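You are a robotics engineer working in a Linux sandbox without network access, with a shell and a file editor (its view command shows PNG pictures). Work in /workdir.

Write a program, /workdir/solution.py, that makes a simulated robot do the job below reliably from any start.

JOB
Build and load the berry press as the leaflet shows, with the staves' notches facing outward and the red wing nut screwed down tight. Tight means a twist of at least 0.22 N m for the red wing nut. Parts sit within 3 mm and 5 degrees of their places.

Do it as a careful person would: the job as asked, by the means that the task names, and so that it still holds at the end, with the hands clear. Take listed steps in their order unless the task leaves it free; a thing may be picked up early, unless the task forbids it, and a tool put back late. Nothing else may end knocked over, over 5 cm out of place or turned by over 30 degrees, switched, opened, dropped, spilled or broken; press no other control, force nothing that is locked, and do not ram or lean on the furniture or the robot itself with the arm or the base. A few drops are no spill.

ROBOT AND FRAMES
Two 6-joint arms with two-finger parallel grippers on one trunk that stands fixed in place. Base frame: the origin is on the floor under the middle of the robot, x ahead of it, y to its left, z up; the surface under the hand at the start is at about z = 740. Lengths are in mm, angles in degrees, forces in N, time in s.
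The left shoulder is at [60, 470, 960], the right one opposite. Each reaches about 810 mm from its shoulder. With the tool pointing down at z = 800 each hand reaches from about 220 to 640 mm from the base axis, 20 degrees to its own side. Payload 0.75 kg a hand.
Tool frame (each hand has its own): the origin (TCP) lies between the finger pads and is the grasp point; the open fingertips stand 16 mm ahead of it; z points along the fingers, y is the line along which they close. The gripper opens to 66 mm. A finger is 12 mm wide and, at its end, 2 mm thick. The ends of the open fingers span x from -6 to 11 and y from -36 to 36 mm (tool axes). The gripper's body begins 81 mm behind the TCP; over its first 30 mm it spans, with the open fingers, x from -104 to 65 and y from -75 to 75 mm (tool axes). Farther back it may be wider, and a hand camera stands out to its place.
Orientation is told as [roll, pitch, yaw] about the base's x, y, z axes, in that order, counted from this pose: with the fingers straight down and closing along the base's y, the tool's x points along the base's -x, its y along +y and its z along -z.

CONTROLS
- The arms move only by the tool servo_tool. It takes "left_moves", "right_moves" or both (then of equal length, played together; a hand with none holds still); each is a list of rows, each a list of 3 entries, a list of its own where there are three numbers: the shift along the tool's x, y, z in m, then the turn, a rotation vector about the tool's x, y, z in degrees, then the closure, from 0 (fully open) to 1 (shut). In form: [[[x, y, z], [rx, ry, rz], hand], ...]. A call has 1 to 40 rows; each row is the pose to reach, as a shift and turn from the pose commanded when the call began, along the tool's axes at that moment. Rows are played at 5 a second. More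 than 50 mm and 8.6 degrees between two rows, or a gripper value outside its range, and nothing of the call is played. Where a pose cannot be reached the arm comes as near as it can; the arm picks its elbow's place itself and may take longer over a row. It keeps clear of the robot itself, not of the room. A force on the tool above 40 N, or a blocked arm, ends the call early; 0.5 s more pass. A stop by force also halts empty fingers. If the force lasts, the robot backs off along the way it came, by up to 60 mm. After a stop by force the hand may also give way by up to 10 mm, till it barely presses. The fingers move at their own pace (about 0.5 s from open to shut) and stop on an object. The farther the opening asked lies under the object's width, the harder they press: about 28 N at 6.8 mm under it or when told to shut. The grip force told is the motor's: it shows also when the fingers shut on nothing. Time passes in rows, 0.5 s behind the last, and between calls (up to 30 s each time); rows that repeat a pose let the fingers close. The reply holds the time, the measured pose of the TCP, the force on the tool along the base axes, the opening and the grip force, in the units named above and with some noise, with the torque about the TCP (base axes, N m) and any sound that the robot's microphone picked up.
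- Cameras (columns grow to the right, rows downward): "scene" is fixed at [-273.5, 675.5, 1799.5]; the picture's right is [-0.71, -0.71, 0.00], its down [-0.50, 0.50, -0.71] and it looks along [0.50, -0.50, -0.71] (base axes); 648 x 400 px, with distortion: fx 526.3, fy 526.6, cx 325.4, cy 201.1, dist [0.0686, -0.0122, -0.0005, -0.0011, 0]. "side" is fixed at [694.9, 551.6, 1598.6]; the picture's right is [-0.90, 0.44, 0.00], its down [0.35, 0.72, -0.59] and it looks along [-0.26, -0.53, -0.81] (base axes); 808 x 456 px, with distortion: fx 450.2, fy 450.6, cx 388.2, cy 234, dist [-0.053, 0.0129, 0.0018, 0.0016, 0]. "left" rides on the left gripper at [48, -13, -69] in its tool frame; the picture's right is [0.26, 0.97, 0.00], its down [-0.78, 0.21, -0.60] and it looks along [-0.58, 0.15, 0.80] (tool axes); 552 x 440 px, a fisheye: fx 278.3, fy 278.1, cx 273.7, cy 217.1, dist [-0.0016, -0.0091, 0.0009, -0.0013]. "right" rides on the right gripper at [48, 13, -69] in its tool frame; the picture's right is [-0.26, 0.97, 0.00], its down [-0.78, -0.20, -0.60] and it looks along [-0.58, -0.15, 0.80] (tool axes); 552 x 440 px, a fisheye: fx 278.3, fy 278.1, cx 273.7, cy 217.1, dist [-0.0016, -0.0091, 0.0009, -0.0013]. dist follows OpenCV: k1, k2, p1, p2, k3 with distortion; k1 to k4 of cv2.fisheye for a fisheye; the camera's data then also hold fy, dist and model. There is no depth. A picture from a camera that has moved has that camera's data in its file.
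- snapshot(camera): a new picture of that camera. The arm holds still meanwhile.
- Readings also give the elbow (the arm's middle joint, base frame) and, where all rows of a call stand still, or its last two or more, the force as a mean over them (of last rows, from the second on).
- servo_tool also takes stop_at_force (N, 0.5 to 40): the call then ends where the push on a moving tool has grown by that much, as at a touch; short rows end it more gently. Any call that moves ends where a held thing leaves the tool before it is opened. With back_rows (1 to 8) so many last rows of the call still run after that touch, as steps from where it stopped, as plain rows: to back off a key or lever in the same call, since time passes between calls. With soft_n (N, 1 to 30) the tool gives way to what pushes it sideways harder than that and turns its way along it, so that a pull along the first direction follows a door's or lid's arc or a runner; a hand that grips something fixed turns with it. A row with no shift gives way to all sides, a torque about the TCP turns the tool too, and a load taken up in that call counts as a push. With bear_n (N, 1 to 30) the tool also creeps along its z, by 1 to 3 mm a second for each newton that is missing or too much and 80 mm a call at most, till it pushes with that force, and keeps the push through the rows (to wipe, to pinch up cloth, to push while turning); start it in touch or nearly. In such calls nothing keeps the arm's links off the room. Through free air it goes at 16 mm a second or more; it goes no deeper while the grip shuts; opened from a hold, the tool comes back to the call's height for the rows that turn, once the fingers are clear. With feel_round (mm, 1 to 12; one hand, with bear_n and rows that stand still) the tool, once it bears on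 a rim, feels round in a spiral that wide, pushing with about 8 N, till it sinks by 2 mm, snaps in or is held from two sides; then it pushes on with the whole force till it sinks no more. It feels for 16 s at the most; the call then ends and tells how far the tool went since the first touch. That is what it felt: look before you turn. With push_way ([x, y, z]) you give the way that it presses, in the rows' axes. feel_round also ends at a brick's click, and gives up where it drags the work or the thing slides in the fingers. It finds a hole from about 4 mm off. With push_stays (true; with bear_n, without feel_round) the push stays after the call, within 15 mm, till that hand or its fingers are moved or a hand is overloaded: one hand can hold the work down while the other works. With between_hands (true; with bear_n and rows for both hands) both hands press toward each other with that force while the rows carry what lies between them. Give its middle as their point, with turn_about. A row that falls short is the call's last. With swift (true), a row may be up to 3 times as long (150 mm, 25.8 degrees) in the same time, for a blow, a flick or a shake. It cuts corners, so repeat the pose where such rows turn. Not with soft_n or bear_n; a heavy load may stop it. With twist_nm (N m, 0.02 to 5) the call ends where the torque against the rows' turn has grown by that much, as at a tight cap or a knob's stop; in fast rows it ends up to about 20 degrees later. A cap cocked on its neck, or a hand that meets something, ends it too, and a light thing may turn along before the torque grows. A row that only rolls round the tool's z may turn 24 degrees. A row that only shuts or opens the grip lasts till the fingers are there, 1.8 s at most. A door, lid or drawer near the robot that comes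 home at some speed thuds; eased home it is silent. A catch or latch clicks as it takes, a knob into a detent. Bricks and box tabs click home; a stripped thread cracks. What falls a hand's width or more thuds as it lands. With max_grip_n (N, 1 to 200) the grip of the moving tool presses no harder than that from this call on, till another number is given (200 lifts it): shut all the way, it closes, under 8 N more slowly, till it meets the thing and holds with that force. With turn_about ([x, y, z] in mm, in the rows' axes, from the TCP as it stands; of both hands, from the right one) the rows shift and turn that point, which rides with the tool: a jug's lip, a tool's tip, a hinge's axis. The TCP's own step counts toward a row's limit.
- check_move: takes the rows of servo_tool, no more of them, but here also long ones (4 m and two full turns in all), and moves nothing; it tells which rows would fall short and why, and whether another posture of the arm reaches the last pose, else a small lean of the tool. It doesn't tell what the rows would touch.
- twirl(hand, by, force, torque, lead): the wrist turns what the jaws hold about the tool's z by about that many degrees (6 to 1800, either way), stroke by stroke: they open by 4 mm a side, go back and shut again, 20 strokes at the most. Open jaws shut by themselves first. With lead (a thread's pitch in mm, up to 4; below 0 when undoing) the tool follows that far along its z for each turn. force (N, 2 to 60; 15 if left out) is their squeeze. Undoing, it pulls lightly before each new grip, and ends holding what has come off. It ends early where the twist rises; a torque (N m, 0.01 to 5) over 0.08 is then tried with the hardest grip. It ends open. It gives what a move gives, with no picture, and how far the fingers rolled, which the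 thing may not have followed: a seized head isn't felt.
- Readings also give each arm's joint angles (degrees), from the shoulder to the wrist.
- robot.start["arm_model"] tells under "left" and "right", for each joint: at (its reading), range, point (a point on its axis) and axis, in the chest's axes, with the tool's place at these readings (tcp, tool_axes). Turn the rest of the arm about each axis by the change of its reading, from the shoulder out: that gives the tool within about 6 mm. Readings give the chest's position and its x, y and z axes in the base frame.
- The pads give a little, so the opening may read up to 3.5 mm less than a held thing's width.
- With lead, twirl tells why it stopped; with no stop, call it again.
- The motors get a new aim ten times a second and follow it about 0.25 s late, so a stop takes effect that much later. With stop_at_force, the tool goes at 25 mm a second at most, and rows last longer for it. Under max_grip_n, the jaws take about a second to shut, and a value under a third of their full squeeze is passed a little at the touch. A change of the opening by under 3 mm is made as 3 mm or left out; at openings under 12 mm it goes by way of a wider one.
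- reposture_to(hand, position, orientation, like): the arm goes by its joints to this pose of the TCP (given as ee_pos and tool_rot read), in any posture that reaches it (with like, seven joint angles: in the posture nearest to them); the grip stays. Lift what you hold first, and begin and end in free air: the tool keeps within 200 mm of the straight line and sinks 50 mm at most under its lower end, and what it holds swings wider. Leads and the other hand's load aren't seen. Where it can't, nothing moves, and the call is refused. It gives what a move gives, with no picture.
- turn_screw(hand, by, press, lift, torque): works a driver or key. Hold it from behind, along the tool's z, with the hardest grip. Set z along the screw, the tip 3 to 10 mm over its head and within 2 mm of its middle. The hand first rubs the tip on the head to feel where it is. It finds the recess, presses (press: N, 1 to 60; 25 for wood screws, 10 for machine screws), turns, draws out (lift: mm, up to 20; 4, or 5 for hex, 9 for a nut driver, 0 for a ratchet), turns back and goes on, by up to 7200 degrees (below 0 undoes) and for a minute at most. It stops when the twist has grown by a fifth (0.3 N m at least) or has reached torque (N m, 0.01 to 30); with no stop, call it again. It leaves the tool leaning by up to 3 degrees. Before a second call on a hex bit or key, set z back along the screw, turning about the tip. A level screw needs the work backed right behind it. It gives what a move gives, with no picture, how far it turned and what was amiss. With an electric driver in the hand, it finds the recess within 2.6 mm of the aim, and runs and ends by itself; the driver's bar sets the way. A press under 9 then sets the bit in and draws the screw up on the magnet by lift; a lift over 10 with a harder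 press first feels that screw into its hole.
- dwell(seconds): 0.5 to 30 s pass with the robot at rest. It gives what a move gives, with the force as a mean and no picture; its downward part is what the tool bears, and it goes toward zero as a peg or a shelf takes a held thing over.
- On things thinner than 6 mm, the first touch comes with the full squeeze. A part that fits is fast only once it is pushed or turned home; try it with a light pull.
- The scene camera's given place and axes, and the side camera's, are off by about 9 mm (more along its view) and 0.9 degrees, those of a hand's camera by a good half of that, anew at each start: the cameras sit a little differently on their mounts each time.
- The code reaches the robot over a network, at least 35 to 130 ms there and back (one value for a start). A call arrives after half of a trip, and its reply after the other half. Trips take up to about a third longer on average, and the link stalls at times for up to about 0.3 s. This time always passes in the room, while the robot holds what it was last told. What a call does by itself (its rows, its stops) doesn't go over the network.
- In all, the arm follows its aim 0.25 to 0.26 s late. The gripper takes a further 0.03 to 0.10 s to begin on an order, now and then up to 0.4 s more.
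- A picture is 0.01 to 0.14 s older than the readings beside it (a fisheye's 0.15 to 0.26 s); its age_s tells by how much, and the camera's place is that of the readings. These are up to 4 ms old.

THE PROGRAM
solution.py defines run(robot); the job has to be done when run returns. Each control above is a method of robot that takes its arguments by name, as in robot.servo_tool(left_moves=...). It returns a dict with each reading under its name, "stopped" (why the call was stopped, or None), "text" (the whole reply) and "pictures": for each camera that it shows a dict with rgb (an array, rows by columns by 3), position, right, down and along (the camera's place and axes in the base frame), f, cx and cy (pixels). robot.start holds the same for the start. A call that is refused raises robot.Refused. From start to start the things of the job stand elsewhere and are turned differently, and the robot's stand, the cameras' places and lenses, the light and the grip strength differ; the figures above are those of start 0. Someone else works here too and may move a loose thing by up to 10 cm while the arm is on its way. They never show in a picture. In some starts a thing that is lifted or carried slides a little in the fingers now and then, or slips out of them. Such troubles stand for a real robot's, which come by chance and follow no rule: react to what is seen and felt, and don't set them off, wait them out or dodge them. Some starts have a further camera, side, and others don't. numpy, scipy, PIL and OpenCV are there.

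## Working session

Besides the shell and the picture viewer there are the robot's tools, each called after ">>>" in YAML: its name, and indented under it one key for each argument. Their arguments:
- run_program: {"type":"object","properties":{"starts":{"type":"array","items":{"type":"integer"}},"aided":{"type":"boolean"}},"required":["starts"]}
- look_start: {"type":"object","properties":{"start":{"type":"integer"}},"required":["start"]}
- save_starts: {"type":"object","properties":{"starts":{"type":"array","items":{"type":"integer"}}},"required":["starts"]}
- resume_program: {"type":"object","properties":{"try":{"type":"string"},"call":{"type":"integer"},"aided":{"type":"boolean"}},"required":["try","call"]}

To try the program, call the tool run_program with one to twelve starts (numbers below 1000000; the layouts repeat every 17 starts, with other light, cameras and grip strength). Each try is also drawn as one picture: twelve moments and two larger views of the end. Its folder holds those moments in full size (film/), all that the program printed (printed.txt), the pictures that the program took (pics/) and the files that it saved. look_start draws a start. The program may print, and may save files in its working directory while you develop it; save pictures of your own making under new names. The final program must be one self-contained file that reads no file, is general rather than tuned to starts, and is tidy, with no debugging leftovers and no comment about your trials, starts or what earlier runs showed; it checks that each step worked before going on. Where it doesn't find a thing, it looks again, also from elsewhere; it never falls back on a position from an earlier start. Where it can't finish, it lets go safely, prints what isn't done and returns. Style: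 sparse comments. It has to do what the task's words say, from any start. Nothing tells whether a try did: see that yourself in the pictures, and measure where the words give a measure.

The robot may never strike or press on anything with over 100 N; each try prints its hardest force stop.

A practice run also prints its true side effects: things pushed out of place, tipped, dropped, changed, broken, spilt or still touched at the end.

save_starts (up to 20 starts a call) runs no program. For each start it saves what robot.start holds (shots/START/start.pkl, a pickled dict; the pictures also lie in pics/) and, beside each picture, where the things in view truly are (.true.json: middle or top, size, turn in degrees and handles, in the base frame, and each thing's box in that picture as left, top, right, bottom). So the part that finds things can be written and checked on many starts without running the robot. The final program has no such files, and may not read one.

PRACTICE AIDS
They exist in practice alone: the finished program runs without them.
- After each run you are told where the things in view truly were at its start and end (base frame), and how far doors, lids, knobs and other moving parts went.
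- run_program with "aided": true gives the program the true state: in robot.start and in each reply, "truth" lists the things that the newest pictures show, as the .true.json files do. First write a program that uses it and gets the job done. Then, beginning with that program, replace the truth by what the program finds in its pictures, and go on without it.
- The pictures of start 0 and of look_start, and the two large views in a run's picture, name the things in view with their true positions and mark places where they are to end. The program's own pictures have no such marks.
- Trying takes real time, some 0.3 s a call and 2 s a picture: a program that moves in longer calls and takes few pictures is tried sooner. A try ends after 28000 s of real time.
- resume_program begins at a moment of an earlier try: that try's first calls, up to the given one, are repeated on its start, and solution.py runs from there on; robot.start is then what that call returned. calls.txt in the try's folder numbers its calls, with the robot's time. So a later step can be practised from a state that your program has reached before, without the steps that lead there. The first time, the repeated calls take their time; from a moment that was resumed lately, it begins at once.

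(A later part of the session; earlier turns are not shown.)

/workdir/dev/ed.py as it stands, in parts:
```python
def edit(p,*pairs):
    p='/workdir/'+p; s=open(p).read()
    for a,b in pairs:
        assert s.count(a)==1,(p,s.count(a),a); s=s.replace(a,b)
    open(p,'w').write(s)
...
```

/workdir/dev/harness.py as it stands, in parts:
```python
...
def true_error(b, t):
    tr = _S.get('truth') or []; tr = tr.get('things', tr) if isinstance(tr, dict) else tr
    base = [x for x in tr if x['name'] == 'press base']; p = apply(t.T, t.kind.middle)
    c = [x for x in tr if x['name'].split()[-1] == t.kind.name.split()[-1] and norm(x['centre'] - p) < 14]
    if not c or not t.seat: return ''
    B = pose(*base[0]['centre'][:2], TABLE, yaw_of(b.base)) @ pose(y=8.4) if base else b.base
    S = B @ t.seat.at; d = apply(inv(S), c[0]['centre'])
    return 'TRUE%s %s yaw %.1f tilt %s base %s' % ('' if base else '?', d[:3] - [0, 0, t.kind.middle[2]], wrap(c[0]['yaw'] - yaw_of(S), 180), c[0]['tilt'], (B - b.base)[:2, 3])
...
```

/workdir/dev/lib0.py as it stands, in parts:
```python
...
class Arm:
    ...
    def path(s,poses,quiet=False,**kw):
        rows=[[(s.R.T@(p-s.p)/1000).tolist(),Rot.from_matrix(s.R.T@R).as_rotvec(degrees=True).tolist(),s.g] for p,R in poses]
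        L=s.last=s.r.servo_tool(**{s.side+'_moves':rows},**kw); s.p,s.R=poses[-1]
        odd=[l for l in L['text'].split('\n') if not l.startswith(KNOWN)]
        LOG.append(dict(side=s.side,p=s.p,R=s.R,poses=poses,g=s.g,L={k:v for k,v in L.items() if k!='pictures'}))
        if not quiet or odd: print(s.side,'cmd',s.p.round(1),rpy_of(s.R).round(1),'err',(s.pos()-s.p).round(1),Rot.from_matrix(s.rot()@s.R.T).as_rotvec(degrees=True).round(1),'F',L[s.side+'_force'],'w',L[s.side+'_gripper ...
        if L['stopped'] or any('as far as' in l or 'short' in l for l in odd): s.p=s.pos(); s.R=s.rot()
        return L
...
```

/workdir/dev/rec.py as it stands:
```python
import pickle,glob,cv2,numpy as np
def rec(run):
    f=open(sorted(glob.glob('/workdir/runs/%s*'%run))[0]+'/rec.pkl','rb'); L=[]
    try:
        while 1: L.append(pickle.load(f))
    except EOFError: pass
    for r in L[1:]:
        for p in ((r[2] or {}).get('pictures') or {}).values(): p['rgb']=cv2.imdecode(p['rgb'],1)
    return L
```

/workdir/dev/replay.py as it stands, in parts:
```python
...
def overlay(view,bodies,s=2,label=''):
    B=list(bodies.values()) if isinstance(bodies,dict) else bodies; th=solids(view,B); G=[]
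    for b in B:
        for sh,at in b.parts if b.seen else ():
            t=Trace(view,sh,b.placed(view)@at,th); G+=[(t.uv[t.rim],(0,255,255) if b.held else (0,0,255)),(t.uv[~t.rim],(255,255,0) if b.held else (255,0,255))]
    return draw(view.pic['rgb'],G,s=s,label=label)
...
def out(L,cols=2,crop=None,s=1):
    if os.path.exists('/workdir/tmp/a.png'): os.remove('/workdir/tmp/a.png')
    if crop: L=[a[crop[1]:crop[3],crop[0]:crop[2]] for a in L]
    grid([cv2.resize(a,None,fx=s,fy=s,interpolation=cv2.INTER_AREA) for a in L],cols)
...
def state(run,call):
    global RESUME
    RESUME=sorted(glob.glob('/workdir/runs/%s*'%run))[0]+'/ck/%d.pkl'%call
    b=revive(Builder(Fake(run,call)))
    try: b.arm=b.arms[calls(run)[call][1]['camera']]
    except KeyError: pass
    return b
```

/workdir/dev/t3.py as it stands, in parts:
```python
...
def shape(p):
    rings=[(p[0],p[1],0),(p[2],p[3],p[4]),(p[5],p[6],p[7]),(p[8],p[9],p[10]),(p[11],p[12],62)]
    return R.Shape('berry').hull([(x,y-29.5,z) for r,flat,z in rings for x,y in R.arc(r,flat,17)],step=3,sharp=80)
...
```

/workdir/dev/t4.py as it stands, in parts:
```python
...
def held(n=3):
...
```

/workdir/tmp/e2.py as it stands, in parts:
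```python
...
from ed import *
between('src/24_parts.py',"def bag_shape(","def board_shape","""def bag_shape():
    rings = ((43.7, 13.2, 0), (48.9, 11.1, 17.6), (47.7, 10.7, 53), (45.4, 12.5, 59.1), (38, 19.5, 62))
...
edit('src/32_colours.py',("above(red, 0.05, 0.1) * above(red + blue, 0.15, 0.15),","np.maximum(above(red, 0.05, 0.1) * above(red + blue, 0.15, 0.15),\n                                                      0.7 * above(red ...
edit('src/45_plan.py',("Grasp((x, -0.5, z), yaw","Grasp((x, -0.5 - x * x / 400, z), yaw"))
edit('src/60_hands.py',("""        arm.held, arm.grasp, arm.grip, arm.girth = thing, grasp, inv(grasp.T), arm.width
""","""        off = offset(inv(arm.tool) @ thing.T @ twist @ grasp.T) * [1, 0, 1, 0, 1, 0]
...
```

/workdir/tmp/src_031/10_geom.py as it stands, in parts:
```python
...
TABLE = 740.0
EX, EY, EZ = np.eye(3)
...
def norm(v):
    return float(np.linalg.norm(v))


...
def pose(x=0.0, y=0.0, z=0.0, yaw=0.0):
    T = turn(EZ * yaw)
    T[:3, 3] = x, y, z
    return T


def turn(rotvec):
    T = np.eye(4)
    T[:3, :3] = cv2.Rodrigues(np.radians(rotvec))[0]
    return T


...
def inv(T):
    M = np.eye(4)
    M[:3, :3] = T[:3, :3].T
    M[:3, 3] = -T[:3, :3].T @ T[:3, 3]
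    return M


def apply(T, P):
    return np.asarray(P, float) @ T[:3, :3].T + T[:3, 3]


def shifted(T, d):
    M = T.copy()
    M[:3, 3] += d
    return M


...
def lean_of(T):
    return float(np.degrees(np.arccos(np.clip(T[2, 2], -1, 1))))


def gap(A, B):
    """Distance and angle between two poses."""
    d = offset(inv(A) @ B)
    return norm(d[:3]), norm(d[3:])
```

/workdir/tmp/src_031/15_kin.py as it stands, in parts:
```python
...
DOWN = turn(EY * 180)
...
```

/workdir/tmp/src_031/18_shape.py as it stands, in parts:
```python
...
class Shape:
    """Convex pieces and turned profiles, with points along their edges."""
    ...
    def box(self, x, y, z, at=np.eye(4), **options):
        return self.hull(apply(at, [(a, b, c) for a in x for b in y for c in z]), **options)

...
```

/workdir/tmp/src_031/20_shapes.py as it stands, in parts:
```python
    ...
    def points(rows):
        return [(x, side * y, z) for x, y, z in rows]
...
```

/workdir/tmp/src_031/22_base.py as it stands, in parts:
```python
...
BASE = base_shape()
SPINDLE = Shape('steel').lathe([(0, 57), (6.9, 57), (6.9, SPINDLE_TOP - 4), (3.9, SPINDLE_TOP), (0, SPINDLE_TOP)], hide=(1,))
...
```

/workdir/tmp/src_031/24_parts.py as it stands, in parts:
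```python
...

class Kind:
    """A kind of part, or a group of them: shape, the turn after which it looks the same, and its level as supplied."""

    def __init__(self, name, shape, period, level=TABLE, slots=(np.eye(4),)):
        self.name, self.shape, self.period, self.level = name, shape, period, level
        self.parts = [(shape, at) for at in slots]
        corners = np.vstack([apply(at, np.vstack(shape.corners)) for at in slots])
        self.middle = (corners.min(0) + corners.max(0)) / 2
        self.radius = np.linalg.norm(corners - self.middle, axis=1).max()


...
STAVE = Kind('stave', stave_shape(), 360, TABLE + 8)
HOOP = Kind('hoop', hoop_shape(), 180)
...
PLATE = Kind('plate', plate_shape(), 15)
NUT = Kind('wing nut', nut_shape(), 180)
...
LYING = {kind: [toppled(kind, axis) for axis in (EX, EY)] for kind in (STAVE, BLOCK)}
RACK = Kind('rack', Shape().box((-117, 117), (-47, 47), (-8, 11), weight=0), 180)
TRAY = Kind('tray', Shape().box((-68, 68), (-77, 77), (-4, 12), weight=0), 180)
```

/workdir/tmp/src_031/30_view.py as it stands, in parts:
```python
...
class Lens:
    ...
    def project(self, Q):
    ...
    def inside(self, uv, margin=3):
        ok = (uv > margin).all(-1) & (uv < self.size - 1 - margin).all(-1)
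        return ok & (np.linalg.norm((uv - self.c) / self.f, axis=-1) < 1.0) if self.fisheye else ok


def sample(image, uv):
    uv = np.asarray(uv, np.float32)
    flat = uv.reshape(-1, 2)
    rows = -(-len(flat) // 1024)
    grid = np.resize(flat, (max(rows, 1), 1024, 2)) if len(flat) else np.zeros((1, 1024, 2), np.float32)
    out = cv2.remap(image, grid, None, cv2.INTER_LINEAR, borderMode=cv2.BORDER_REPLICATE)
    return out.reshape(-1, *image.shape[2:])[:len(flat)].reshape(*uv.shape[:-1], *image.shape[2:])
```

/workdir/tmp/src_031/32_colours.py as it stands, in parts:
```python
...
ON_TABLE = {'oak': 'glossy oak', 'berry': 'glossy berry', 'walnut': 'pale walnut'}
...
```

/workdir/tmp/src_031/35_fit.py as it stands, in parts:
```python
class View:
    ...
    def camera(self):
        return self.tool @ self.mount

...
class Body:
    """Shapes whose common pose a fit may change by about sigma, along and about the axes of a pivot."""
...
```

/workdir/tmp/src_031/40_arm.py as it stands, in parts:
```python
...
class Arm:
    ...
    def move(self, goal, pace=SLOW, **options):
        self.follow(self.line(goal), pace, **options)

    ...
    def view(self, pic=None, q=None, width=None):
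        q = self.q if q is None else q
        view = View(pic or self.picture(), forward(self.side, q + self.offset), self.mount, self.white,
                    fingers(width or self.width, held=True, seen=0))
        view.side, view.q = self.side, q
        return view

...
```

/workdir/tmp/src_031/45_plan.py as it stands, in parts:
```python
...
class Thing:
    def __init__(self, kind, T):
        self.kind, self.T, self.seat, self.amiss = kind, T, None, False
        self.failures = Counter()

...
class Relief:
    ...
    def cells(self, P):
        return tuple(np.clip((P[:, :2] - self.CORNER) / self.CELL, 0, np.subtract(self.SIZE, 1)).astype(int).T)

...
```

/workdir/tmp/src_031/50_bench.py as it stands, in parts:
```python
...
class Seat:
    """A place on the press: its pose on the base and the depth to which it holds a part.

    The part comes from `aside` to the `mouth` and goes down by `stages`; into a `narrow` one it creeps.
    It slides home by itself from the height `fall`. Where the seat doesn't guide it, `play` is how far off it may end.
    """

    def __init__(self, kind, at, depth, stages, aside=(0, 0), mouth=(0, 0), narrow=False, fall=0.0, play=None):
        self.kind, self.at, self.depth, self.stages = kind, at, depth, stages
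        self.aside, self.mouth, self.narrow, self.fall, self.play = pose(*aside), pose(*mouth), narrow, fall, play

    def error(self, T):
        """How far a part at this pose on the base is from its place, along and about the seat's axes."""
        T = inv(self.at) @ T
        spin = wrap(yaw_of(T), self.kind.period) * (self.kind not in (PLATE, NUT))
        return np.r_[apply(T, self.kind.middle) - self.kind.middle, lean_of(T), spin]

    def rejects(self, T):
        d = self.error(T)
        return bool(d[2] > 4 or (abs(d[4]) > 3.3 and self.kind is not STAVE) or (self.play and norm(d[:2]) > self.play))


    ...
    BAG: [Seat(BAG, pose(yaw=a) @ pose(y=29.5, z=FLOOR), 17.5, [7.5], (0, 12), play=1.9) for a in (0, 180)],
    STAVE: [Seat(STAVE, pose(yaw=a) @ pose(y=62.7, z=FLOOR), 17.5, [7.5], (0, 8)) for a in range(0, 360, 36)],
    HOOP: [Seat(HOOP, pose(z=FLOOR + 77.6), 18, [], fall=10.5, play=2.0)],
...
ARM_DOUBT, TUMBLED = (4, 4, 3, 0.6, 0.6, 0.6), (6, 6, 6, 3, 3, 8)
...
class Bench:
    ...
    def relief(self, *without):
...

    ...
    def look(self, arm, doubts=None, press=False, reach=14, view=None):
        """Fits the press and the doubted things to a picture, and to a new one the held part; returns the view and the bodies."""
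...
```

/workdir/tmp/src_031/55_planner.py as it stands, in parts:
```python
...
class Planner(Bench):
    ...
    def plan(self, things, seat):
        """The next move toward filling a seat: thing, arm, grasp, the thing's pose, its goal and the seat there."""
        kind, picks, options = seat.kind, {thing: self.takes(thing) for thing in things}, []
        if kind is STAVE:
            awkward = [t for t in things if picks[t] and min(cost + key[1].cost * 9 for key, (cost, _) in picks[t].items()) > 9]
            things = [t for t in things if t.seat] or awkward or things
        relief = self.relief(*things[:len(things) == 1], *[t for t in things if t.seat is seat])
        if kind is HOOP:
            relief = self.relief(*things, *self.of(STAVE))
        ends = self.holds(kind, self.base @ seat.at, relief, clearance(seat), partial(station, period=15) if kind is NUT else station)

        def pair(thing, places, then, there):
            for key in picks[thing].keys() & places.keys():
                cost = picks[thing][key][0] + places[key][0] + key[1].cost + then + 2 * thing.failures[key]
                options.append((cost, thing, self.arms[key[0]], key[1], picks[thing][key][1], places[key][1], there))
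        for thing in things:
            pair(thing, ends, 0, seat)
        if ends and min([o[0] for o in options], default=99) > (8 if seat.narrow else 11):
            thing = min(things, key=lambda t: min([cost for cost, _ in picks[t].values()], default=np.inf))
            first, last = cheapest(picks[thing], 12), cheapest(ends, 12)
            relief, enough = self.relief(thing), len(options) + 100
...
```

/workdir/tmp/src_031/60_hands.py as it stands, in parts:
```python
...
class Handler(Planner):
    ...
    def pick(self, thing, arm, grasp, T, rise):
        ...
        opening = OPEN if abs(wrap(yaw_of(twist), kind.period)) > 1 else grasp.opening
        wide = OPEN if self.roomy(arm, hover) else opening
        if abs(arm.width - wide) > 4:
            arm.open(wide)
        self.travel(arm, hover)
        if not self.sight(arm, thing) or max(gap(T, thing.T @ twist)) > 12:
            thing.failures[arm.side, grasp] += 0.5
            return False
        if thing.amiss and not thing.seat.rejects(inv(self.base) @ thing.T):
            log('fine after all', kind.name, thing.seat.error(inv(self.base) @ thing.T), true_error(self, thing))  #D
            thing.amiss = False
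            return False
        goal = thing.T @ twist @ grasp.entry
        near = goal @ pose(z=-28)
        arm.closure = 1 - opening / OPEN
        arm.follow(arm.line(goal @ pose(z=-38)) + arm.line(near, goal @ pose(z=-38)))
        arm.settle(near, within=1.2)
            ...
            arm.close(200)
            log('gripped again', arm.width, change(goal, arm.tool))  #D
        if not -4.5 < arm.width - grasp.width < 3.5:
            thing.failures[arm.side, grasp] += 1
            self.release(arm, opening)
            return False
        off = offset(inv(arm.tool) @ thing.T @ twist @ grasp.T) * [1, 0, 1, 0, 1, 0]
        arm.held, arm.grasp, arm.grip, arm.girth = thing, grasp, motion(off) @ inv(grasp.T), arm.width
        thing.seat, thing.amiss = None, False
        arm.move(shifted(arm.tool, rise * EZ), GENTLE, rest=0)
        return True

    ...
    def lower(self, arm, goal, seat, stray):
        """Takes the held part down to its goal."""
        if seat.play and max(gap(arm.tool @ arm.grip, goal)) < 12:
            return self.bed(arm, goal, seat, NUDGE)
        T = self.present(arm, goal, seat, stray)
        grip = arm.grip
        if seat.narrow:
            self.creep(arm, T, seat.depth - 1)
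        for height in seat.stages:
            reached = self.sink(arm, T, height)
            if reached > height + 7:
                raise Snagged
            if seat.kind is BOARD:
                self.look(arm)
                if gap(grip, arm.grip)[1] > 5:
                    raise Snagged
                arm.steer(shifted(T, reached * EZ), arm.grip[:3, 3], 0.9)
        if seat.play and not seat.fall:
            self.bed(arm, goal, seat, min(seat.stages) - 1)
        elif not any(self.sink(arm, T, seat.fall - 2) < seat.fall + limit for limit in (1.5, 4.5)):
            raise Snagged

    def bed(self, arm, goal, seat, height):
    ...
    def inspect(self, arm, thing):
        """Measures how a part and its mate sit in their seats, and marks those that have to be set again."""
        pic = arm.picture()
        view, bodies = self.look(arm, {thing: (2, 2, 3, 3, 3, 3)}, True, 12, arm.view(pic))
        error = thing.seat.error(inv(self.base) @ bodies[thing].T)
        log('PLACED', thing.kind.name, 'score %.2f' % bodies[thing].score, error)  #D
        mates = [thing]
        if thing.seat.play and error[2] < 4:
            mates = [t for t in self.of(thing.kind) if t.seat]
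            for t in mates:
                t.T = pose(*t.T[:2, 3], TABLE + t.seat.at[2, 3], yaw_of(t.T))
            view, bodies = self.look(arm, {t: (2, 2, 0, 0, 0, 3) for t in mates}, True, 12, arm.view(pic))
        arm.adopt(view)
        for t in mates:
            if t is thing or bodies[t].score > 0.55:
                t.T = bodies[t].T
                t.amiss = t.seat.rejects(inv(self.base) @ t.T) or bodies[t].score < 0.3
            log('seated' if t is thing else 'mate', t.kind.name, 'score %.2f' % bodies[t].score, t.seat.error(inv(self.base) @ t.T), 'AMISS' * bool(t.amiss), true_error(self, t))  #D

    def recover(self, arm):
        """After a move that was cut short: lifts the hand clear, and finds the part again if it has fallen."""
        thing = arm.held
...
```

```bash
cd /workdir && cat src/70_job.py; cat dev/harness.py dev/drop.py dev/replay.py build.py
```

```text
# ---------------------------------------------------------------- the job

TURNING = Grasp((0, 0, 15), 0, 0, 33.2, 16, pad=(0, 0, 8))
PITCH, SEATED, TWIST = 2.3, 181.2, 0.35
ROLL, RISE = 168.0, 26.0


class Builder(Handler):
    tight = False

    def draw_base(self):
        for _ in range(8):
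            side, shift, hindrances = self.better_place()
            log('base at', offset(self.base), 'awkward', self.awkwardness(self.base[:3, 3]), 'shift', side, shift)  #D
            if shift is None:
                return
            if hindrances:
                self.carry(self.clearing(hindrances[0], shift), hindrances[0].kind)
                continue
            arm, T = self.arms[side], self.rim_grasp(side, shift)
            self.travel(arm, T @ pose(z=-60))
            if not self.check_base(arm):
                self.find_base()
                continue
            arm.open(15)
            arm.move(T @ pose(z=-24))
            arm.settle(T @ pose(z=-20), within=1)
            arm.move(T, CREEP)
            arm.close(200)
            log('rim', change(T, arm.tool))  #D
            self.drag(arm, shift)
            arm.open(13)
            arm.sag = SAG
            arm.move(arm.tool @ pose(z=-70))
            arm.open()
            if not self.place_base(arm):
                self.find_base()

    def drag(self, arm, shift):
        """Draws the base by its rim, keeping the fingers from climbing out."""
        start, moved = arm.tool, np.zeros(3)
        aim = shifted(start, -10 * EZ)
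        for _ in range(20):
            if norm(shift - moved) < 5 or arm.width < 2:
                break
            last, aim = aim, shifted(aim, (shift - moved) * min(1, 20 / norm(shift - moved)))
            arm.sag = SAG
            try:
                arm.follow(arm.line(aim, last), (3, 2), rest=0)
                aim = shifted(aim, np.clip(0.5 * (arm.force[2] - 1), -5, 5) * EZ)
            except Slipped:
                aim = shifted(start, change(start, arm.tool)[:3] * [1, 1, 0] - 8 * EZ)
            moved = change(start, arm.tool)[:3] * [1, 1, 0]
            log('drag', change(start, arm.tool), change(arm.tool, aim)[:3], arm.width, arm.force)  #D
        arm.sag = SAG
        arm.follow([joints(arm.side, shifted(start, moved))], CREEP)
        self.base = shifted(self.base, moved)

    def carry(self, move, kind):
        if not move:
            raise Unfinished('no way was found to move the ' + kind.name)
        thing, arm, grasp, T, goal, seat = move
        log('move', arm.side, (GRASPS[kind] + RIGHTING.get(kind, [])).index(grasp), 'lean %.0f' % lean_of(T @ grasp.T @ DOWN), T[:3, 3], goal[:3, 3], bool(seat))  #D
        base, rise = self.base, clearance(thing.seat)
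        if seat and seat.play and thing.seat is seat:
            goal, rise = min((goal @ pose(yaw=a) for a in range(0, 360, kind.period)), key=lambda G: gap(G, T)[1]), NUDGE
        for attempt in range(8):
            try:
                if not arm.held and (attempt or not self.pick(thing, arm, grasp, T, rise)):
                    return
                if attempt > 4 or (seat and (arm.askew or self.base is not base)):
                    done = self.set_aside(arm)
                else:
                    done = self.put(arm, goal, seat, polar(135 * attempt, 1.2 * (attempt > 0))[:2])
                if done:
                    return
            except Slipped:
                self.recover(arm)
            thing.failures[arm.side, grasp] += 0.5
        raise Unfinished('the ' + kind.name + ' could not be put down')

    def fill(self, seats):
        """Fills seats of one kind, the farthest first, and sets again what sits badly."""
        kind, resets = seats[0].kind, Counter()
        seats = sorted(seats, key=lambda s: -norm((self.base @ s.at)[:3, 3] - SHOULDER['left']))
        for _ in range(14 + 3 * len(seats)):
            done = [t.seat for t in self.of(kind) if t.seat and (not t.amiss or resets[t.seat] > 2)]
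            seat = next((s for s in seats if s not in done), None)
            if seat is None:
                return
            there = [t for t in self.of(kind) if t.seat is seat]
            resets[seat] += len(there)
            things = there or [t for t in self.of(kind) if t.seat not in seats[:seats.index(seat)]]
            if not things:
                self.find(self.missing.pop())
                continue
            lying = next((t for t in things if t.lying), None)
            self.carry(self.righting(lying) if lying else self.plan(things, seat), kind)
        raise Unfinished('the ' + kind.name + ' would not go into its place')

    def hub(self, arm, nut):
        """The tool's pose on the nut that leaves the wrist the longest stroke."""
        poses = [pose(*self.base[:2, 3], nut.T[2, 3], yaw_of(nut.T) + a) @ TURNING.T for a in (0, 180)]
        return min(poses, key=lambda T: (joints(arm.side, T)[5] - arm.offset[5] + ROLL) % 360)

    def sight_nut(self, arm, nut):
        """Measures how high the nut stands on the spindle and how it is turned."""
        pic, fits = arm.picture(), []
        for spin in (0, 60, -60):
            body = Body(NUT.parts, pose(*self.base[:2, 3], nut.T[2, 3], yaw_of(nut.T) + spin), (0.5, 0.5, 4, 1, 1, 20))
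            swing(arm.view(pic), body, [[0], [0], span(6, 2), [0], [0], span(32, 4)])
            nut.T, expected = body.T, nut.T
            view, bodies = self.look(arm, {nut: (0.5, 0.5, 3, 1, 1, 6)}, True, 12, arm.view(pic))
            fits.append((bodies[nut].score, view, bodies[nut].T))
            nut.T = expected
            log('nut %.2f' % bodies[nut].score, offset(inv(self.base) @ bodies[nut].T), body.d[[2, 5]], bodies[nut].d[[2, 5]])  #D
            if bodies[nut].score > 0.45:
                break
        _, view, nut.T = max(fits, key=lambda f: f[0])
        arm.adopt(view)

    def stroke(self, arm, nut):
        """Turns the nut on as far as the wrist goes; True if the twist has risen to the mark."""
        arm.roll(joints(arm.side, self.hub(arm, nut))[5] - (arm.q + arm.offset)[5], 23)
        self.sight_nut(arm, nut)
        goal = self.hub(arm, nut)
        spin = joints(arm.side, goal)[5] - (arm.q + arm.offset)[5]
        if abs(spin) > 5:
            arm.roll(spin, 23)
        arm.settle(goal @ pose(z=-RISE), within=1)
        arm.move(goal, GENTLE)
        arm.settle(goal, within=1)
        arm.close(200)
        start, tight = arm.q[5], False
        try:
            if abs(arm.width - TURNING.width) < 4:
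                arm.roll(ROLL - start, 3 if nut.T[2, 3] < TABLE + SEATED + 4 else 12, twist_nm=TWIST)
        except Slipped as why:
            tight = 'torque' in str(why)
        log('stroke', arm.q[5] - start, arm.width, change(goal, arm.tool)[:3], arm.force, arm.reply[arm.side + '_wrist_torque'], tight)  #D
        nut.T = shifted(nut.T @ pose(yaw=start - arm.q[5]), PITCH * (start - arm.q[5]) / 360 * EZ)
        if not arm.synced:
            arm.sync()
        arm.ease()
        arm.open(TURNING.opening)
        arm.move(shifted(arm.tool, RISE * EZ), (10, 3), rest=0)
        return tight

    def screw(self):
        nut, = self.of(NUT)
        arm = min(self.arms.values(), key=lambda arm: norm((self.base[:3, 3] - SHOULDER[arm.side])[:2]))
        arm.open(TURNING.opening)
        self.travel(arm, lean_to_reach(arm.side, self.hub(arm, nut) @ pose(z=-RISE), np.zeros(3)))
        stops = 0
        for _ in range(30):
            try:
                stops = (stops + 1) * (self.stroke(arm, nut) and nut.T[2, 3] < TABLE + SEATED + 4)
                if stops == 2:
                    self.sight_nut(arm, nut)  #D
                    self.tight = True
                    return
            except Slipped:
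                self.recover(arm)
        raise Unfinished('the wing nut would not come tight')

    def persist(self, step, *arguments):
        """Takes a step up again after a move of it was cut short."""
        for attempt in range(4):
            try:
                if attempt and self.busy:
                    self.recover(self.busy)
                    if self.busy.held and not self.set_aside(self.busy):
                        continue
                return step(*arguments)
            except Slipped as reason:
                why = reason
        raise Unfinished('the arm was stopped: %s' % why)

    def build(self):
        for step in (self.survey, self.draw_base):
            if step.__name__ in self.__dict__.setdefault('passed', []): continue  #D
            self.persist(step)
            self.passed.append(step.__name__); mark(self, step.__name__)  #D
        for kind, seats in SEATS.items():
            self.persist(self.fill, seats)
            if kind is BOARD:
                self.of(HOOP)[0].amiss = True
                self.persist(self.fill, SEATS[HOOP])
            mark(self, seats[0].kind.name)  #D
        self.persist(self.screw)

    def undone(self):
        good = [t.seat for t in self.things if not t.amiss]
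        steps = ['seating the ' + kind.name for kind, seats in SEATS.items() if any(seat not in good for seat in seats)]
        return steps + ['tightening the wing nut'] * (not self.tight)

    def leave(self):
        """Lets go of what is held and takes the hands away."""
        arm = self.busy
        for _ in range(3 if arm else 0):
            try:
                if arm.held:
                    arm.move(shifted(arm.tool, self.relief(arm.held).drop(apply(arm.tool @ arm.grip, arm.held.kind.shape.skin(4))) * -EZ), CREEP)
                    self.release(arm, arm.width + 8)
                return self.park(arm)
            except (Slipped, arm.robot.Refused):
                arm.sync()
                arm.open(arm.width + 8)


def run(robot):
    builder = Builder(robot)
    builder = revive(builder)  #D
    try:
        builder.build()
    except Exception as reason:
        log(_tb.format_exc())  #D
        print('Stopped:', reason)
    builder.leave()
    print('Not done: ' + ', '.join(builder.undone()) if builder.undone() else 'The press is built and screwed down.')


# ---------------------------------------------------------------- dev harness
import pickle as _pk, time as _time, os as _os, traceback as _tb, sys as _sys
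np.set_printoptions(precision=1, suppress=True, linewidth=200)
RESUME = None
_S = dict(calls=0, pics=0, t0=_time.time(), log=None, rec=None, clock=0, shows=0)
def log(*a):
    if _S['log'] is None: _S['log'] = open('log.txt', 'w')
    print('[%d %.0f]' % (_S['calls'], _S['clock']), *['%.2f' % x if isinstance(x, (float, np.floating)) else x for x in a], file=_S['log'], flush=True)
def show(view, bodies):
    _os.makedirs('ov', exist_ok=True); B = list(bodies.values()); th = solids(view, B)
    a = (255 * (view.pic['rgb'][:, :, ::-1] / 255.) ** .7).astype(np.uint8); a = cv2.resize(a, None, fx=2, fy=2, interpolation=cv2.INTER_CUBIC)
    for b in B:
        for s, at in b.parts if b.seen else ():
            t = Trace(view, s, b.placed(view) @ at, th)
            for u, r in zip(t.uv, t.rim): cv2.circle(a, tuple((((u + .5) * 2 - .5) * 16).astype(int).tolist()), 14, (0, 255, 255) if b.held else (0, 0, 255) if r else (255, 0, 255), -1, cv2.LINE_AA, 4)
    _S['shows'] += 1; cv2.imwrite('ov/%03d_%d.jpg' % (_S['calls'], _S['shows']), a[::-1, ::-1], [1, 85])
class _Pk(_pk.Pickler):
    def persistent_id(s, o):
        if isinstance(o, _Rec): return ('robot',)
        if isinstance(o, Kind): return ('kind', [k for k, v in globals().items() if v is o][0])
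        if isinstance(o, Grasp): return ('grasp', *[(list(GRASPS).index(k), w.index(o)) for k, v in GRASPS.items() for w in [v + RIGHTING.get(k, [])] if o in w][0])
        if isinstance(o, Seat): return ('seat', list(SEATS).index(o.kind), SEATS[o.kind].index(o))
    def reducer_override(s, o):
        if type(o) in (Arm, Thing): return (dict, (), None, None, iter([('__cls', type(o).__name__)] + list(o.__dict__.items())))
        return NotImplemented
def true_error(b, t):
    tr = _S.get('truth') or []; tr = tr.get('things', tr) if isinstance(tr, dict) else tr
    base = [x for x in tr if x['name'] == 'press base']; p = apply(t.T, t.kind.middle)
    c = [x for x in tr if x['name'].split()[-1] == t.kind.name.split()[-1] and norm(x['centre'] - p) < 14]
    if not c or not t.seat: return ''
    B = pose(*base[0]['centre'][:2], TABLE, yaw_of(b.base)) @ pose(y=8.4) if base else b.base
    S = B @ t.seat.at; d = apply(inv(S), c[0]['centre'])
    return 'TRUE%s %s yaw %.1f tilt %s base %s' % ('' if base else '?', d[:3] - [0, 0, t.kind.middle[2]], wrap(c[0]['yaw'] - yaw_of(S), 180), c[0]['tilt'], (B - b.base)[:2, 3])
def mark(b, name):
    _os.makedirs('ck', exist_ok=True); log('MARK', name, 'real %.0f' % (_time.time() - _S['t0']))
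    _keep(b)
def _keep(b):
    try: _os.makedirs('ck', exist_ok=True); _Pk(open('ck/%d.pkl' % _S['calls'], 'wb')).dump(b.__dict__)
    except Exception as e: log('NOKEEP', e)
def revive(b):
    _S['b'] = b
    if not RESUME: return b
    class U(_pk.Unpickler):
        def persistent_load(s, p): return b.arms['left'].robot if p[0] == 'robot' else globals()[p[1]] if p[0] == 'kind' else (lambda k: GRASPS[k] + RIGHTING.get(k, []))(list(GRASPS)[p[1]])[p[2]] if p[0] == 'grasp' else SEATS[list(SEATS)[p[1]]][p[2]]
    memo = {}
    def back(o):
        if id(o) in memo: return memo[id(o)]
        if isinstance(o, dict) and '__cls' in o:
            x = memo[id(o)] = object.__new__(globals()[o['__cls']]); x.__dict__.update({k: back(v) if k != 'reply' else v for k, v in o.items() if k != '__cls'}); return x
        if isinstance(o, Counter): return o
        if isinstance(o, dict): return {k: back(v) for k, v in o.items()}
        return [back(v) for v in o] if isinstance(o, list) else o
    d = U(open(RESUME, 'rb')).load(); b.__dict__.update(back(d)); _S['calls'] = int(RESUME.split('/')[-1][:-4]); return b
class _Rec:
    def __init__(s, r): s.r, s.start, s.Refused = r, r.start, r.Refused; s.f = open('rec.pkl', 'wb'); _pk.dump({k: v for k, v in r.start.items() if k != 'pictures'}, s.f)
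    def __getattr__(s, name):
        def call(**kw):
            try: out = getattr(s.r, name)(**kw)
            except s.Refused as e: log('REFUSED', name, e); _pk.dump((name, kw, None), s.f); raise
            _S['calls'] += 1; _S['clock'] = out.get('clock', _S['clock'])
            keep = dict(out); _S['truth'] = out.get('truth', _S.get('truth'))
            if out.get('pictures'): keep['pictures'] = {k: dict(p, rgb=cv2.imencode('.png', p['rgb'])[1]) for k, p in out['pictures'].items()}
            keep['call'] = _S['calls']; _pk.dump((name, kw, keep), s.f); s.f.flush()
            if name == 'snapshot' and _S.get('b'): _keep(_S['b'])
            if 'sound' in out['text'].lower() or 'hear' in out['text'].lower(): log('SOUND', [l for l in out['text'].split('\n') if 'sound' in l.lower() or 'hear' in l.lower()])
            return out
        return call
_run = run
def run(robot):
    try: _run(_Rec(robot))
    except Exception: log(_tb.format_exc()); print(_tb.format_exc().split('\n')[-2][:100])
    log('END real %.0f' % (_time.time() - _S['t0']))

# dev: lets staves fall on purpose
_D = dict(n=0, due=0, rng=None)
_pick, _send = Handler.pick, Arm.send
def _dpick(self, thing, arm, grasp, T, rise):
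    fresh = thing.kind is STAVE and not thing.lying and thing.T[2, 3] > TABLE + 5 and not thing.seat
    ok = _pick(self, thing, arm, grasp, T, rise)
    if _D['rng'] is None: _D['rng'] = np.random.default_rng(int(abs(self.base[0, 3]) * 100))
    if ok and fresh:
        _D['n'] += 1
        if _D['n'] in (2, 6, 10): _D['due'] = int(_D['rng'].integers(3, 13))
    return ok
def _dsend(self, commands, **options):
    if _D['due'] and self.held and len(commands) > 12:
        r, _D['due'] = _D['due'], 0
        poses = [forward(self.side, q) for q in [self.command] + commands[:r + 2]]
        steps = [offset(inv(poses[0]) @ T) for T in poses[1:]]
        self.play([[(d[:3] / 1000).tolist(), d[3:].tolist(), 1.0 if i < r - 1 else 0.7] for i, d in enumerate(steps)], commands[r + 1])
        self.close(200); log('TESTDROP', r)
        raise Slipped('the held thing left the tool')
    return _send(self, commands, **options)
Handler.pick, Arm.send = _dpick, _dsend
def _build(self):
    self.persist(self.survey); self.persist(self.draw_base); self.persist(self.fill, SEATS[STAVE])
Builder.build = _build
"""state(run,call) -> builder at that checkpoint, whose arms' picture() gives the recorded one"""
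from tools import *
from rec import rec as _rec
import functools,time
use(globals()); exec(open('/workdir/dev/harness.py').read())
def log(*a): print(*['%.2f'%x if isinstance(x,(float,np.floating)) else x for x in a])
SHOWN=[]
def overlay(view,bodies,s=2,label=''):
    B=list(bodies.values()) if isinstance(bodies,dict) else bodies; th=solids(view,B); G=[]
    for b in B:
        for sh,at in b.parts if b.seen else ():
            t=Trace(view,sh,b.placed(view)@at,th); G+=[(t.uv[t.rim],(0,255,255) if b.held else (0,0,255)),(t.uv[~t.rim],(255,255,0) if b.held else (255,0,255))]
    return draw(view.pic['rgb'],G,s=s,label=label)
def show(view,bodies): SHOWN.append((view,bodies))
def out(L,cols=2,crop=None,s=1):
    if os.path.exists('/workdir/tmp/a.png'): os.remove('/workdir/tmp/a.png')
    if crop: L=[a[crop[1]:crop[3],crop[0]:crop[2]] for a in L]
    grid([cv2.resize(a,None,fx=s,fy=s,interpolation=cv2.INTER_AREA) for a in L],cols)
@functools.lru_cache(3)
def calls(run): return {r[2]['call']:r for r in _rec(run)[1:] if r[2]}
class Fake(_Rec):
    start=pickle.load(open('/workdir/shots/0/start.pkl','rb'))
    def __init__(s,run,call): s.run,s.call=run,call
    def snapshot(s,camera): return calls(s.run)[s.call][2]
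def state(run,call):
    global RESUME
    RESUME=sorted(glob.glob('/workdir/runs/%s*'%run))[0]+'/ck/%d.pkl'%call
    b=revive(Builder(Fake(run,call)))
    try: b.arm=b.arms[calls(run)[call][1]['camera']]
    except KeyError: pass
    return b
"""build.py [final | RUN CALL] [extra.py]"""
import sys,glob,re
src=''.join(open(f).read() for f in sorted(glob.glob('/workdir/src/*.py'))); a=sys.argv[1:]
if a[:1]==['final']:
    src=''.join(l for l in src.splitlines(True) if not l.rstrip().endswith('#D'))
else:
    if a and a[-1].endswith('.py'): src+='\n'+open(a.pop()).read()
    h=open('/workdir/dev/harness.py').read()
    if a: h=h.replace('RESUME = None','RESUME = %r'%('%s/ck/%s.pkl'%(glob.glob('/workdir/runs/%s*'%a[0])[0],a[1])))
    src+=h
compile(src,'solution.py','exec'); open('/workdir/solution.py','w').write(src); print(src.count('\n'),'lines')
```

```bash
cd /workdir && cat dev/ed.py && cat > /tmp/e1.py <<'EOF'
import sys; sys.path.insert(0,'/workdir/dev')
from ed import *
edit('src/50_bench.py',
 ('''    It slides home by itself from the height `fall`. Where the seat doesn't guide it, `play` is how far off it may end.
''','''    It slides home by itself from the height `fall`, and is in when it seems no higher than `proud`.
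    Where the seat doesn't guide it, `play` is how far off it may end.
'''),
 ("narrow=False, fall=0.0, play=None):","narrow=False, fall=0.0, proud=4.0, play=None):"),
 ("        self.aside, self.mouth, self.narrow, self.fall, self.play = pose(*aside), pose(*mouth), narrow, fall, play\n",
  "        self.aside, self.mouth, self.narrow = pose(*aside), pose(*mouth), narrow\n        self.fall, self.proud, self.play = fall, proud, play\n"),
 ("d[2] > 4 or (abs(d[4])","d[2] > self.proud or d[3] > 12 or (abs(d[4])"),
 ("17.5, [7.5], (0, 8)) for a in range","17.5, [7.5], (0, 8), proud=8) for a in range"),
)
edit('src/45_plan.py',
 ("        self.kind, self.T, self.seat, self.amiss = kind, T, None, False\n","        self.kind, self.T, self.seat = kind, T, None\n        self.amiss = self.jammed = False\n"),
)
edit('src/60_hands.py',
 ("if thing.amiss and not thing.seat.rejects(","if thing.amiss and not thing.jammed and not thing.seat.rejects("),
 ("        thing.seat, thing.amiss = None, False\n        arm.move(shifted(arm.tool, rise","        thing.seat, thing.amiss, thing.jammed = None, False, False\n        arm.move(shifted(arm.tool, rise"),
 ("seat.fall + limit for limit in (1.5, 4.5)):\n            raise Snagged\n","seat.fall + limit for limit in (1.5, seat.proud + 0.5)):\n            raise Snagged\n        arm.held.jammed = seat.kind is HOOP  # the inner finger tips staves inward; easing the hoop by a lug frees them\n"),
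 ("                t.amiss = t.seat.rejects(inv(self.base) @ t.T) or bodies[t].score < 0.3\n","                t.amiss = t.jammed or t.seat.rejects(inv(self.base) @ t.T) or bodies[t].score < 0.3\n"),
 ("'AMISS' * bool(t.amiss), true_error(self, t))  #D\n","'AMISS' * bool(t.amiss), true_error(self, t))  #D\n        if thing.kind is STAVE and not thing.amiss:\n            thing.T = self.base @ thing.seat.at\n"),
)
edit('src/55_planner.py',
 ("if kind is NUT else station)\n","if kind is NUT else station)\n        if kind in (PLATE, NUT):\n            ends = {key: (cost + (lean_of(key[1].T @ DOWN) / 20) ** 2, T) for key, (cost, T) in ends.items()}\n"),
)
edit('src/24_parts.py',
 ("RACK = Kind('rack', Shape().box((-117, 117), (-47, 47), (-8, 11), weight=0), 180)","RACK = Kind('rack', rack_shape(), 180)"),
 ("class Kind:",'''def rack_shape():
    s = Shape().box((-116, 116), (-44, 44), (-8, 0), weight=0)
    for y in ((-44, -38.5), (-22.5, -16), (16, 22.5), (38.5, 44)):
        s.box((-116, 116), y, (0, 10), weight=0)
    return s


class Kind:'''),
)
EOF
python3 /tmp/e1.py && python3 build.py && python3 dev/names.py; cat dev/tools.py dev/pc.py | head -70; grep -h "seated stave" runs/031*/log.txt | awk '{print}' | sed 's/.*\[\(.*\)\].*/\1/' | awk '{print $4}' | sort -n | tail -5
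```

```text
def edit(p,*pairs):
    p='/workdir/'+p; s=open(p).read()
    for a,b in pairs:
        assert s.count(a)==1,(p,s.count(a),a); s=s.replace(a,b)
    open(p,'w').write(s)
def between(p,a,b,new):
    p='/workdir/'+p; s=open(p).read(); i=s.index(a); j=s.index(b,i+1) if b else len(s); open(p,'w').write(s[:i]+new+s[j:])
2233 lines
undefined ['.__dict__', '.passed']
unused ['persistent_id', 'persistent_load', 'reducer_override']
import sys,os,json,pickle,glob,numpy as np,cv2
np.set_printoptions(precision=2,suppress=True,linewidth=170)
def source(upto='99'):
    return ''.join(open(f).read() for f in sorted(glob.glob('/workdir/src/*.py')) if os.path.basename(f)[:2]<=upto)
def use(g,upto='99'):
    for f in sorted(glob.glob('/workdir/src/*.py')):
        if os.path.basename(f)[:2]<=upto: exec(compile(open(f).read(),f,'exec'),g)
def load(path):
    d=json.load(open(path[:-4]+'.json')); d['rgb']=cv2.imread(path)[:,:,::-1].copy()
    for k in('position','right','down','along','dist'): d[k]=np.array(d[k],float)
    return d
def draw(rgb,groups,s=2,gamma=.7,crop=None,flip=True,label=''):
    a=cv2.resize((255*(rgb[:,:,::-1]/255.)**gamma).astype(np.uint8),None,fx=s,fy=s,interpolation=cv2.INTER_CUBIC)
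    for uv,col in groups:
        for u in uv: cv2.circle(a,tuple((((u+.5)*s-.5)*16).astype(int).tolist()),int(16*max(.8,s*.35)),col,-1,cv2.LINE_AA,4)
    if crop is not None: a=a[int(crop[1]*s):int(crop[3]*s),int(crop[0]*s):int(crop[2]*s)]
    a=a[::-1,::-1].copy() if flip else a.copy()
    cv2.putText(a,label,(4,14),0,0.5,(0,255,255),1); return a
def grid(L,cols,out='/workdir/tmp/a.png'):
    h=max(a.shape[0] for a in L);w=max(a.shape[1] for a in L)
    L=[np.pad(a,((0,h-a.shape[0]),(0,w-a.shape[1]),(0,0))) for a in L]
    while len(L)%cols: L.append(L[0]*0)
    cv2.imwrite(out,np.vstack([np.hstack(L[i:i+cols]) for i in range(0,len(L),cols)]))
"""pc.py RUN cols scale call... : raw pictures, upright [CROP=l,t,r,b]"""
import sys,os
from replay import *
run=sys.argv[1]; s=float(sys.argv[3]); L=[]; C=calls(run)
for n in sys.argv[4:]:
    p=list(C[int(n)][2]['pictures'].values())[0]; a=p['rgb']
    a=(255*(a[::-1,::-1,::-1]/255.)**.7).astype(np.uint8)
    if os.environ.get('CROP'): l,t,r,b=map(int,os.environ['CROP'].split(',')); a=a[t:b,l:r]
    a=cv2.resize(a,None,fx=s,fy=s,interpolation=cv2.INTER_CUBIC if s>1 else cv2.INTER_AREA); cv2.putText(a,n,(4,14),0,.5,(0,255,255)); L.append(a)
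out(L,int(sys.argv[2]))
1.9
1.9
1.9
2.
2.5
```

```bash
cd /workdir && for r in 030_start68 030_start70 030_start71 031_start72 031_start74; do echo == $r; grep -E "LOST|RECOVER|search|study|RIGHT" runs/$r*/log.txt | cut -c1-110 | awk '/search/{n++; if(n>1) next} !/search/{n=0} {print}' | grep -v study | head -14; done
```

```text
== 030_start68
[85 174] RECOVER stave held dropped [459.1 106.7 920.6] 0.00
[89 181] LOST stave [457.  104.2 748. ]
[91 184] search (0.99, array([398.8, 155.7, 738.8, 158.8]), 90) (0.35, array([410.7, 150.8, 748. , 159.6]), 0)
[104 213] RIGHT stave cost inf 0 False
== 030_start70
[86 171] RECOVER stave held dropped [526.8 505.9 965.1] 0.00
[90 177] LOST stave [531.1 504.2 748. ]
[197 354] RECOVER stave held dropped [567.7 453.  965.6] 0.00
[201 360] LOST stave [563.2 449.9 748. ]
[269 471] RECOVER stave held dropped [528.8 324.8 903.9] 0.00
[273 477] LOST stave [526.2 330.5 748. ]
[275 481] search (0.69, array([515. , 497.2, 757.7,  88.9]), 90) (0.62, array([595.6, 370.7, 738.8,  87.3]), 9
[287 504] RIGHT stave cost 9.3 1478 90.00
[313 558] RIGHT stave cost 9.0 1277 90.00
[343 612] RIGHT stave cost 9.0 1277 90.00
[375 670] RIGHT stave cost 8.9 1277 90.00
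[400 719] RIGHT stave cost 8.9 1277 90.00
[429 773] RIGHT stave cost 8.9 1277 90.00
[453 820] RIGHT stave cost 8.9 1277 90.00
== 030_start71
[117 207] RECOVER stave held dropped [530.6 216.7 969.1] 0.00
[121 213] LOST stave [520.2 213.4 748. ]
[197 335] RECOVER stave held dropped [468.7  59.  923.6] 0.00
[201 341] LOST stave [461.9  71.9 748. ]
[291 482] RECOVER stave held  [507.5  70.1 881.5] 28.20
[329 533] search (0.76, array([533.1, 241.4, 748. ,  92.9]), 0) (0.56, array([535.2, 241.2, 748. , -81.3]), 0)
[359 583] RIGHT stave cost 10.8 1389 90.00
[386 638] RIGHT stave cost 6.2 3199 0.00
== 031_start72
[289 482] RECOVER stave held dropped [556.9 460.7 965.7] 0.00
[293 489] LOST stave [555.5 455.8 748. ]
[355 583] search
[376 611] LOST stave [562.4 465.2 748. ]
[378 614] search
[398 640] LOST stave [563.7 464.9 748. ]
[400 643] search
[420 669] LOST stave [563.1 464.8 748. ]
[422 673] search
[442 699] LOST stave [562.6 465.3 748. ]
[444 702] search
[464 728] LOST stave [563.  464.7 748. ]
[466 731] search
[496 775] RIGHT stave cost 8.9 2167 0.00
== 031_start74
[478 775] RECOVER half board held dropped [445.6 183.8 996.6] 0.00
[482 782] LOST half board [438.4 182.  740. ]
[484 785] search (0.13, array([516.7, 414.2, 740. ,  80.6]), 0) (0.11, array([539.1, 194.8, 740. ,  46.4]), 0)
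```

```bash
cd /workdir && cat > src/39_seek.py <<'EOF'


# ---------------------------------------------------------------- fallen parts

class Witness:
    """A view, with the odds of each pixel for a lost part's colour and its distance to the things that are known."""

    def __init__(self, view, colour, known):
        self.view, self.eye = view, view.camera[:3, 3]
        mask, clear = (cv2.pyrDown(image) for image in (view.mask(colour), view.clear()))
        self.depth, labels = np.full(mask.shape, 2000, np.float32), np.zeros(mask.shape, int)
        for i, P in enumerate(known, 1):
            uv, layer = view.project(P), np.full_like(self.depth, 2000)
            shown = view.lens.inside(uv, 1)
            np.minimum.at(layer, tuple(np.round(uv[shown, ::-1] / 2).astype(int).T), np.linalg.norm(P[shown] - self.eye, axis=1))
            layer = cv2.erode(layer, np.ones((3, 3)))
            labels[layer < self.depth] = i
            self.depth = np.minimum(self.depth, layer)
        usual = np.bincount(labels.ravel(), (mask * clear).ravel()) / (np.bincount(labels.ravel(), clear.ravel()) + 1)
        usual = cv2.dilate(np.minimum(usual, 0.85)[labels], np.ones((3, 3)))
        self.odds = np.pad(((2 * mask - usual - 0.85) * (0.85 - usual) * clear)[1:-1, 1:-1], 1).astype(np.float32)

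    def tells(self, X):
        uv = self.view.project(X) / 2
        return sample(self.odds, uv) * (np.linalg.norm(X - self.eye, axis=-1) < sample(self.depth, uv) + 6)


class Search:
    """A random search for the poses at which a part best fills the patches of its colour. Poses are of its middle."""

    def __init__(self, kind, witnesses, relief):
        self.witnesses, self.relief, self.random = witnesses, relief, np.random.default_rng(0)
        skin = kind.shape.skin(1.5) - kind.middle
        self.P = skin[::len(skin) // 200]
        near = skin[cKDTree(skin).query(self.P, 12)[1]]
        self.normals = np.linalg.svd(near - near.mean(1, keepdims=True))[2][:, 2]

    def score(self, poses):
        turns = poses[:, :3, :3].transpose(0, 2, 1).astype(np.float32)
        X, normals = np.float32(self.P @ turns + poses[:, None, :3, 3]), np.float32(self.normals @ turns)
        gain = size = 0
        for witness in self.witnesses:
            ray = np.float32(witness.eye) - X
            area = np.abs((normals * ray).sum(2)) / np.linalg.norm(ray, axis=2) ** 3
            gain, size = gain + (area * witness.tells(X)).sum(1), size + area.sum(1)
        ground = np.maximum(self.relief.levels[2][self.relief.cells(X.reshape(-1, 3))], TABLE).reshape(len(X), -1)
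        astray = np.maximum(TABLE - 2 - X[..., 2].min(1), 0) + np.maximum((X[..., 2] - ground).min(1) - 4, 0)
        return gain - 0.015 * size * astray, gain / size

    def climb(self, poses, counts, steps):
        for count, step in zip(counts, steps):
            poses = poses[np.argsort(-self.score(poses)[0])[:count]] if count < len(poses) else poses
            D = self.random.normal(size=(len(poses), 10, 6)) * step * (np.arange(10) > 0)[:, None]
            tried = np.repeat(poses, 10, 0)
            tried[:, :3, :3] = Rotation.from_rotvec(2.5 * D[..., 3:].reshape(-1, 3), degrees=True).as_matrix() @ tried[:, :3, :3]
            tried[:, :3, 3] += D[..., :3].reshape(-1, 3)
            poses = tried[10 * np.arange(len(poses)) + self.score(tried)[0].reshape(-1, 10).argmax(1)]
        return poses[np.argsort(-self.score(poses)[0])]

    def best(self, places):
        """The best pose that has its middle near one of the places."""
        weight = np.maximum(sum(witness.tells(places) for witness in self.witnesses), 0) ** 2 + 1e-9
        poses = np.tile(np.eye(4), (2000, 1, 1))
        poses[:, :3, :3] = Rotation.from_quat(self.random.normal(size=(2000, 4))).as_matrix()
        poses[:, :3, 3] = self.random.choice(places, 2000, p=weight / weight.sum(dtype=float))
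        return self.climb(poses, np.geomspace(160, 6, 12).astype(int), np.geomspace(7, 2, 12))[0]

    def variants(self, T):
        """The best poses among those that differ from one by quarter turns."""
        poses = np.array([T @ turn(way) for way in Rotation.create_group('O').as_rotvec(degrees=True)])
        kept = []
        for T in self.climb(poses, [24] * 8 + [16] * 10, np.geomspace(5, 0.8, 18)):
            kept += [T] * all(gap(T, other)[1] > 30 for other in kept)
        return kept[:9]
EOF
cat > dev/sk.py <<'EOF'
"""sk.py RUN KIND far-calls / near-calls"""
from replay import *
def known(b): return [apply(b.base, np.vstack([BASE.skin(1.5), SPINDLE.skin(1.5)]))]+[t.points() for t in b.things+[f for f in b.fixtures if f.kind in (RACK,TRAY)]]
run,kind=sys.argv[1],globals()[sys.argv[2]]; a=sys.argv[3:]; far=list(map(int,a[:a.index('/')])); near=list(map(int,a[a.index('/')+1:]))
b=state(run,far[0]); b.fixtures=[f for f in b.fixtures if f.kind in (RACK,TRAY)]; K=known(b); rel=b.relief()
def wit(c,col): s=state(run,c); return Witness(s.arm.view(),col,K)
col=kind.shape.colour; col2=ON_TABLE.get(col,col)
t0=time.time(); W=[wit(c,col) for c in far]; print('wit',time.time()-t0)
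G=np.stack(np.meshgrid(np.arange(b.front-30,700,7.),np.arange(-640,640,7.),0.),-1).reshape(-1,3); G[:,2]=np.maximum(rel.levels[0][rel.cells(G)],TABLE)
G=np.vstack([G+z*EZ for z in (10,25,45)])
S=Search(kind,W,rel); t0=time.time(); T=S.best(G); print('far',time.time()-t0,T[:3,3],lean_of(T),S.score(T[None]))
M=pose(*-kind.middle); L=[]
def ovl(w,T): 
    v=w.view; a=overlay(v,[Body(kind.parts,T@M)],s=1); u=v.project(T[:3,3]); 
    o=cv2.resize(np.clip(128+w.odds*160,0,255).astype(np.uint8),tuple(v.lens.size))[::-1,::-1]; o=np.dstack([o]*3)
    c=(v.lens.size-u).astype(int); r=int(max(60,kind.radius*1.5*278/norm(T[:3,3]-w.eye))); f=lambda a: cv2.resize(np.pad(a,((300,300),(300,300),(0,0)))[c[1]+300-r:c[1]+300+r,c[0]+300-r:c[0]+300+r],(200,200))
    return np.vstack([f(a),f(o)])
L+=[ovl(w,T) for w in W[:3]]
if near:
    W2=[wit(c,col2) for c in near]; S=Search(kind,W2,rel); t0=time.time()
    T=S.best(G[np.linalg.norm((G-T[:3,3])[:,:2],axis=1)<50]); V=S.variants(T); print('near',time.time()-t0)
    th=Thing(kind,None); b.things.append(th); R=[]
    for T in V:
        th.T=T@M; sc=[]
        for c in near:
            s=state(run,c); body=b.look(s.arm,{th:TUMBLED},False,12,s.arm.view())[1][th]; sc.append(body.score); th.T=body.T if body.score>.4 else th.T
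        print(T[:3,3],'lean %.0f'%lean_of(T),T[2,:3],np.array(S.score(T[None]))[:,0]*[100,1],np.array(sc),'%.2f'%np.mean(sc),np.array(gap(T,th.T@inv(M)))); R.append((np.mean(sc),th.T@inv(M)))
    T=max(R,key=lambda r:r[0])[1]; L+=[ovl(w,T) for w in W2[:4]]
out(L,7)
EOF
cd dev; for r in 030_start68 030_start70 031_start72 031_start74; do echo $r; ls ../runs/$r*/ck | sed 's/.pkl//' | sort -n | awk -v r=$r '(r=="030_start68"&&$1>88)||(r=="030_start70"&&$1>272&&$1<290)||(r=="031_start72"&&$1>352&&($1<380||$1>462))||(r=="031_start74"&&$1>480&&$1<510)' | tr '\n' ' '; echo; done; python3 sk.py 030_start68 STAVE 91 / 93 95 97 99
```

```text
030_start68
91 93 95 97 100 102 104 
030_start70
275 277 279 281 283 285 287 289 
031_start72
353 355 357 359 361 363 365 367 369 371 373 376 378 464 466 468 470 472 474 476 478 480 482 484 486 488 490 492 494 496 498 500 502 504 507 509 511 513 
031_start74
484 486 488 490 492 494 496 498 500 502 505 507 509 
wit 0.08114147186279297
far 0.3135690689086914 [399.1 155.4 783.7] 52.57478445914651 (array([0.], dtype=float32), array([0.5], dtype=float32))Traceback (most recent call last):
  File "/workdir/dev/sk.py", line 20, in <module>
    W2=[wit(c,col2) for c in near]; S=Search(kind,W2,rel); t0=time.time()
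        ~~~^^^^^^^^
  File "/workdir/dev/sk.py", line 6, in wit
    def wit(c,col): s=state(run,c); return Witness(s.arm.view(),col,K)
                      ~~~~~^^^^^^^
  File "/workdir/dev/replay.py", line 28, in state
    b=revive(Builder(Fake(run,call)))
  File "<string>", line 55, in revive
FileNotFoundError: [Errno 2] No such file or directory: '/workdir/runs/030_start68/ck/99.pkl'
```

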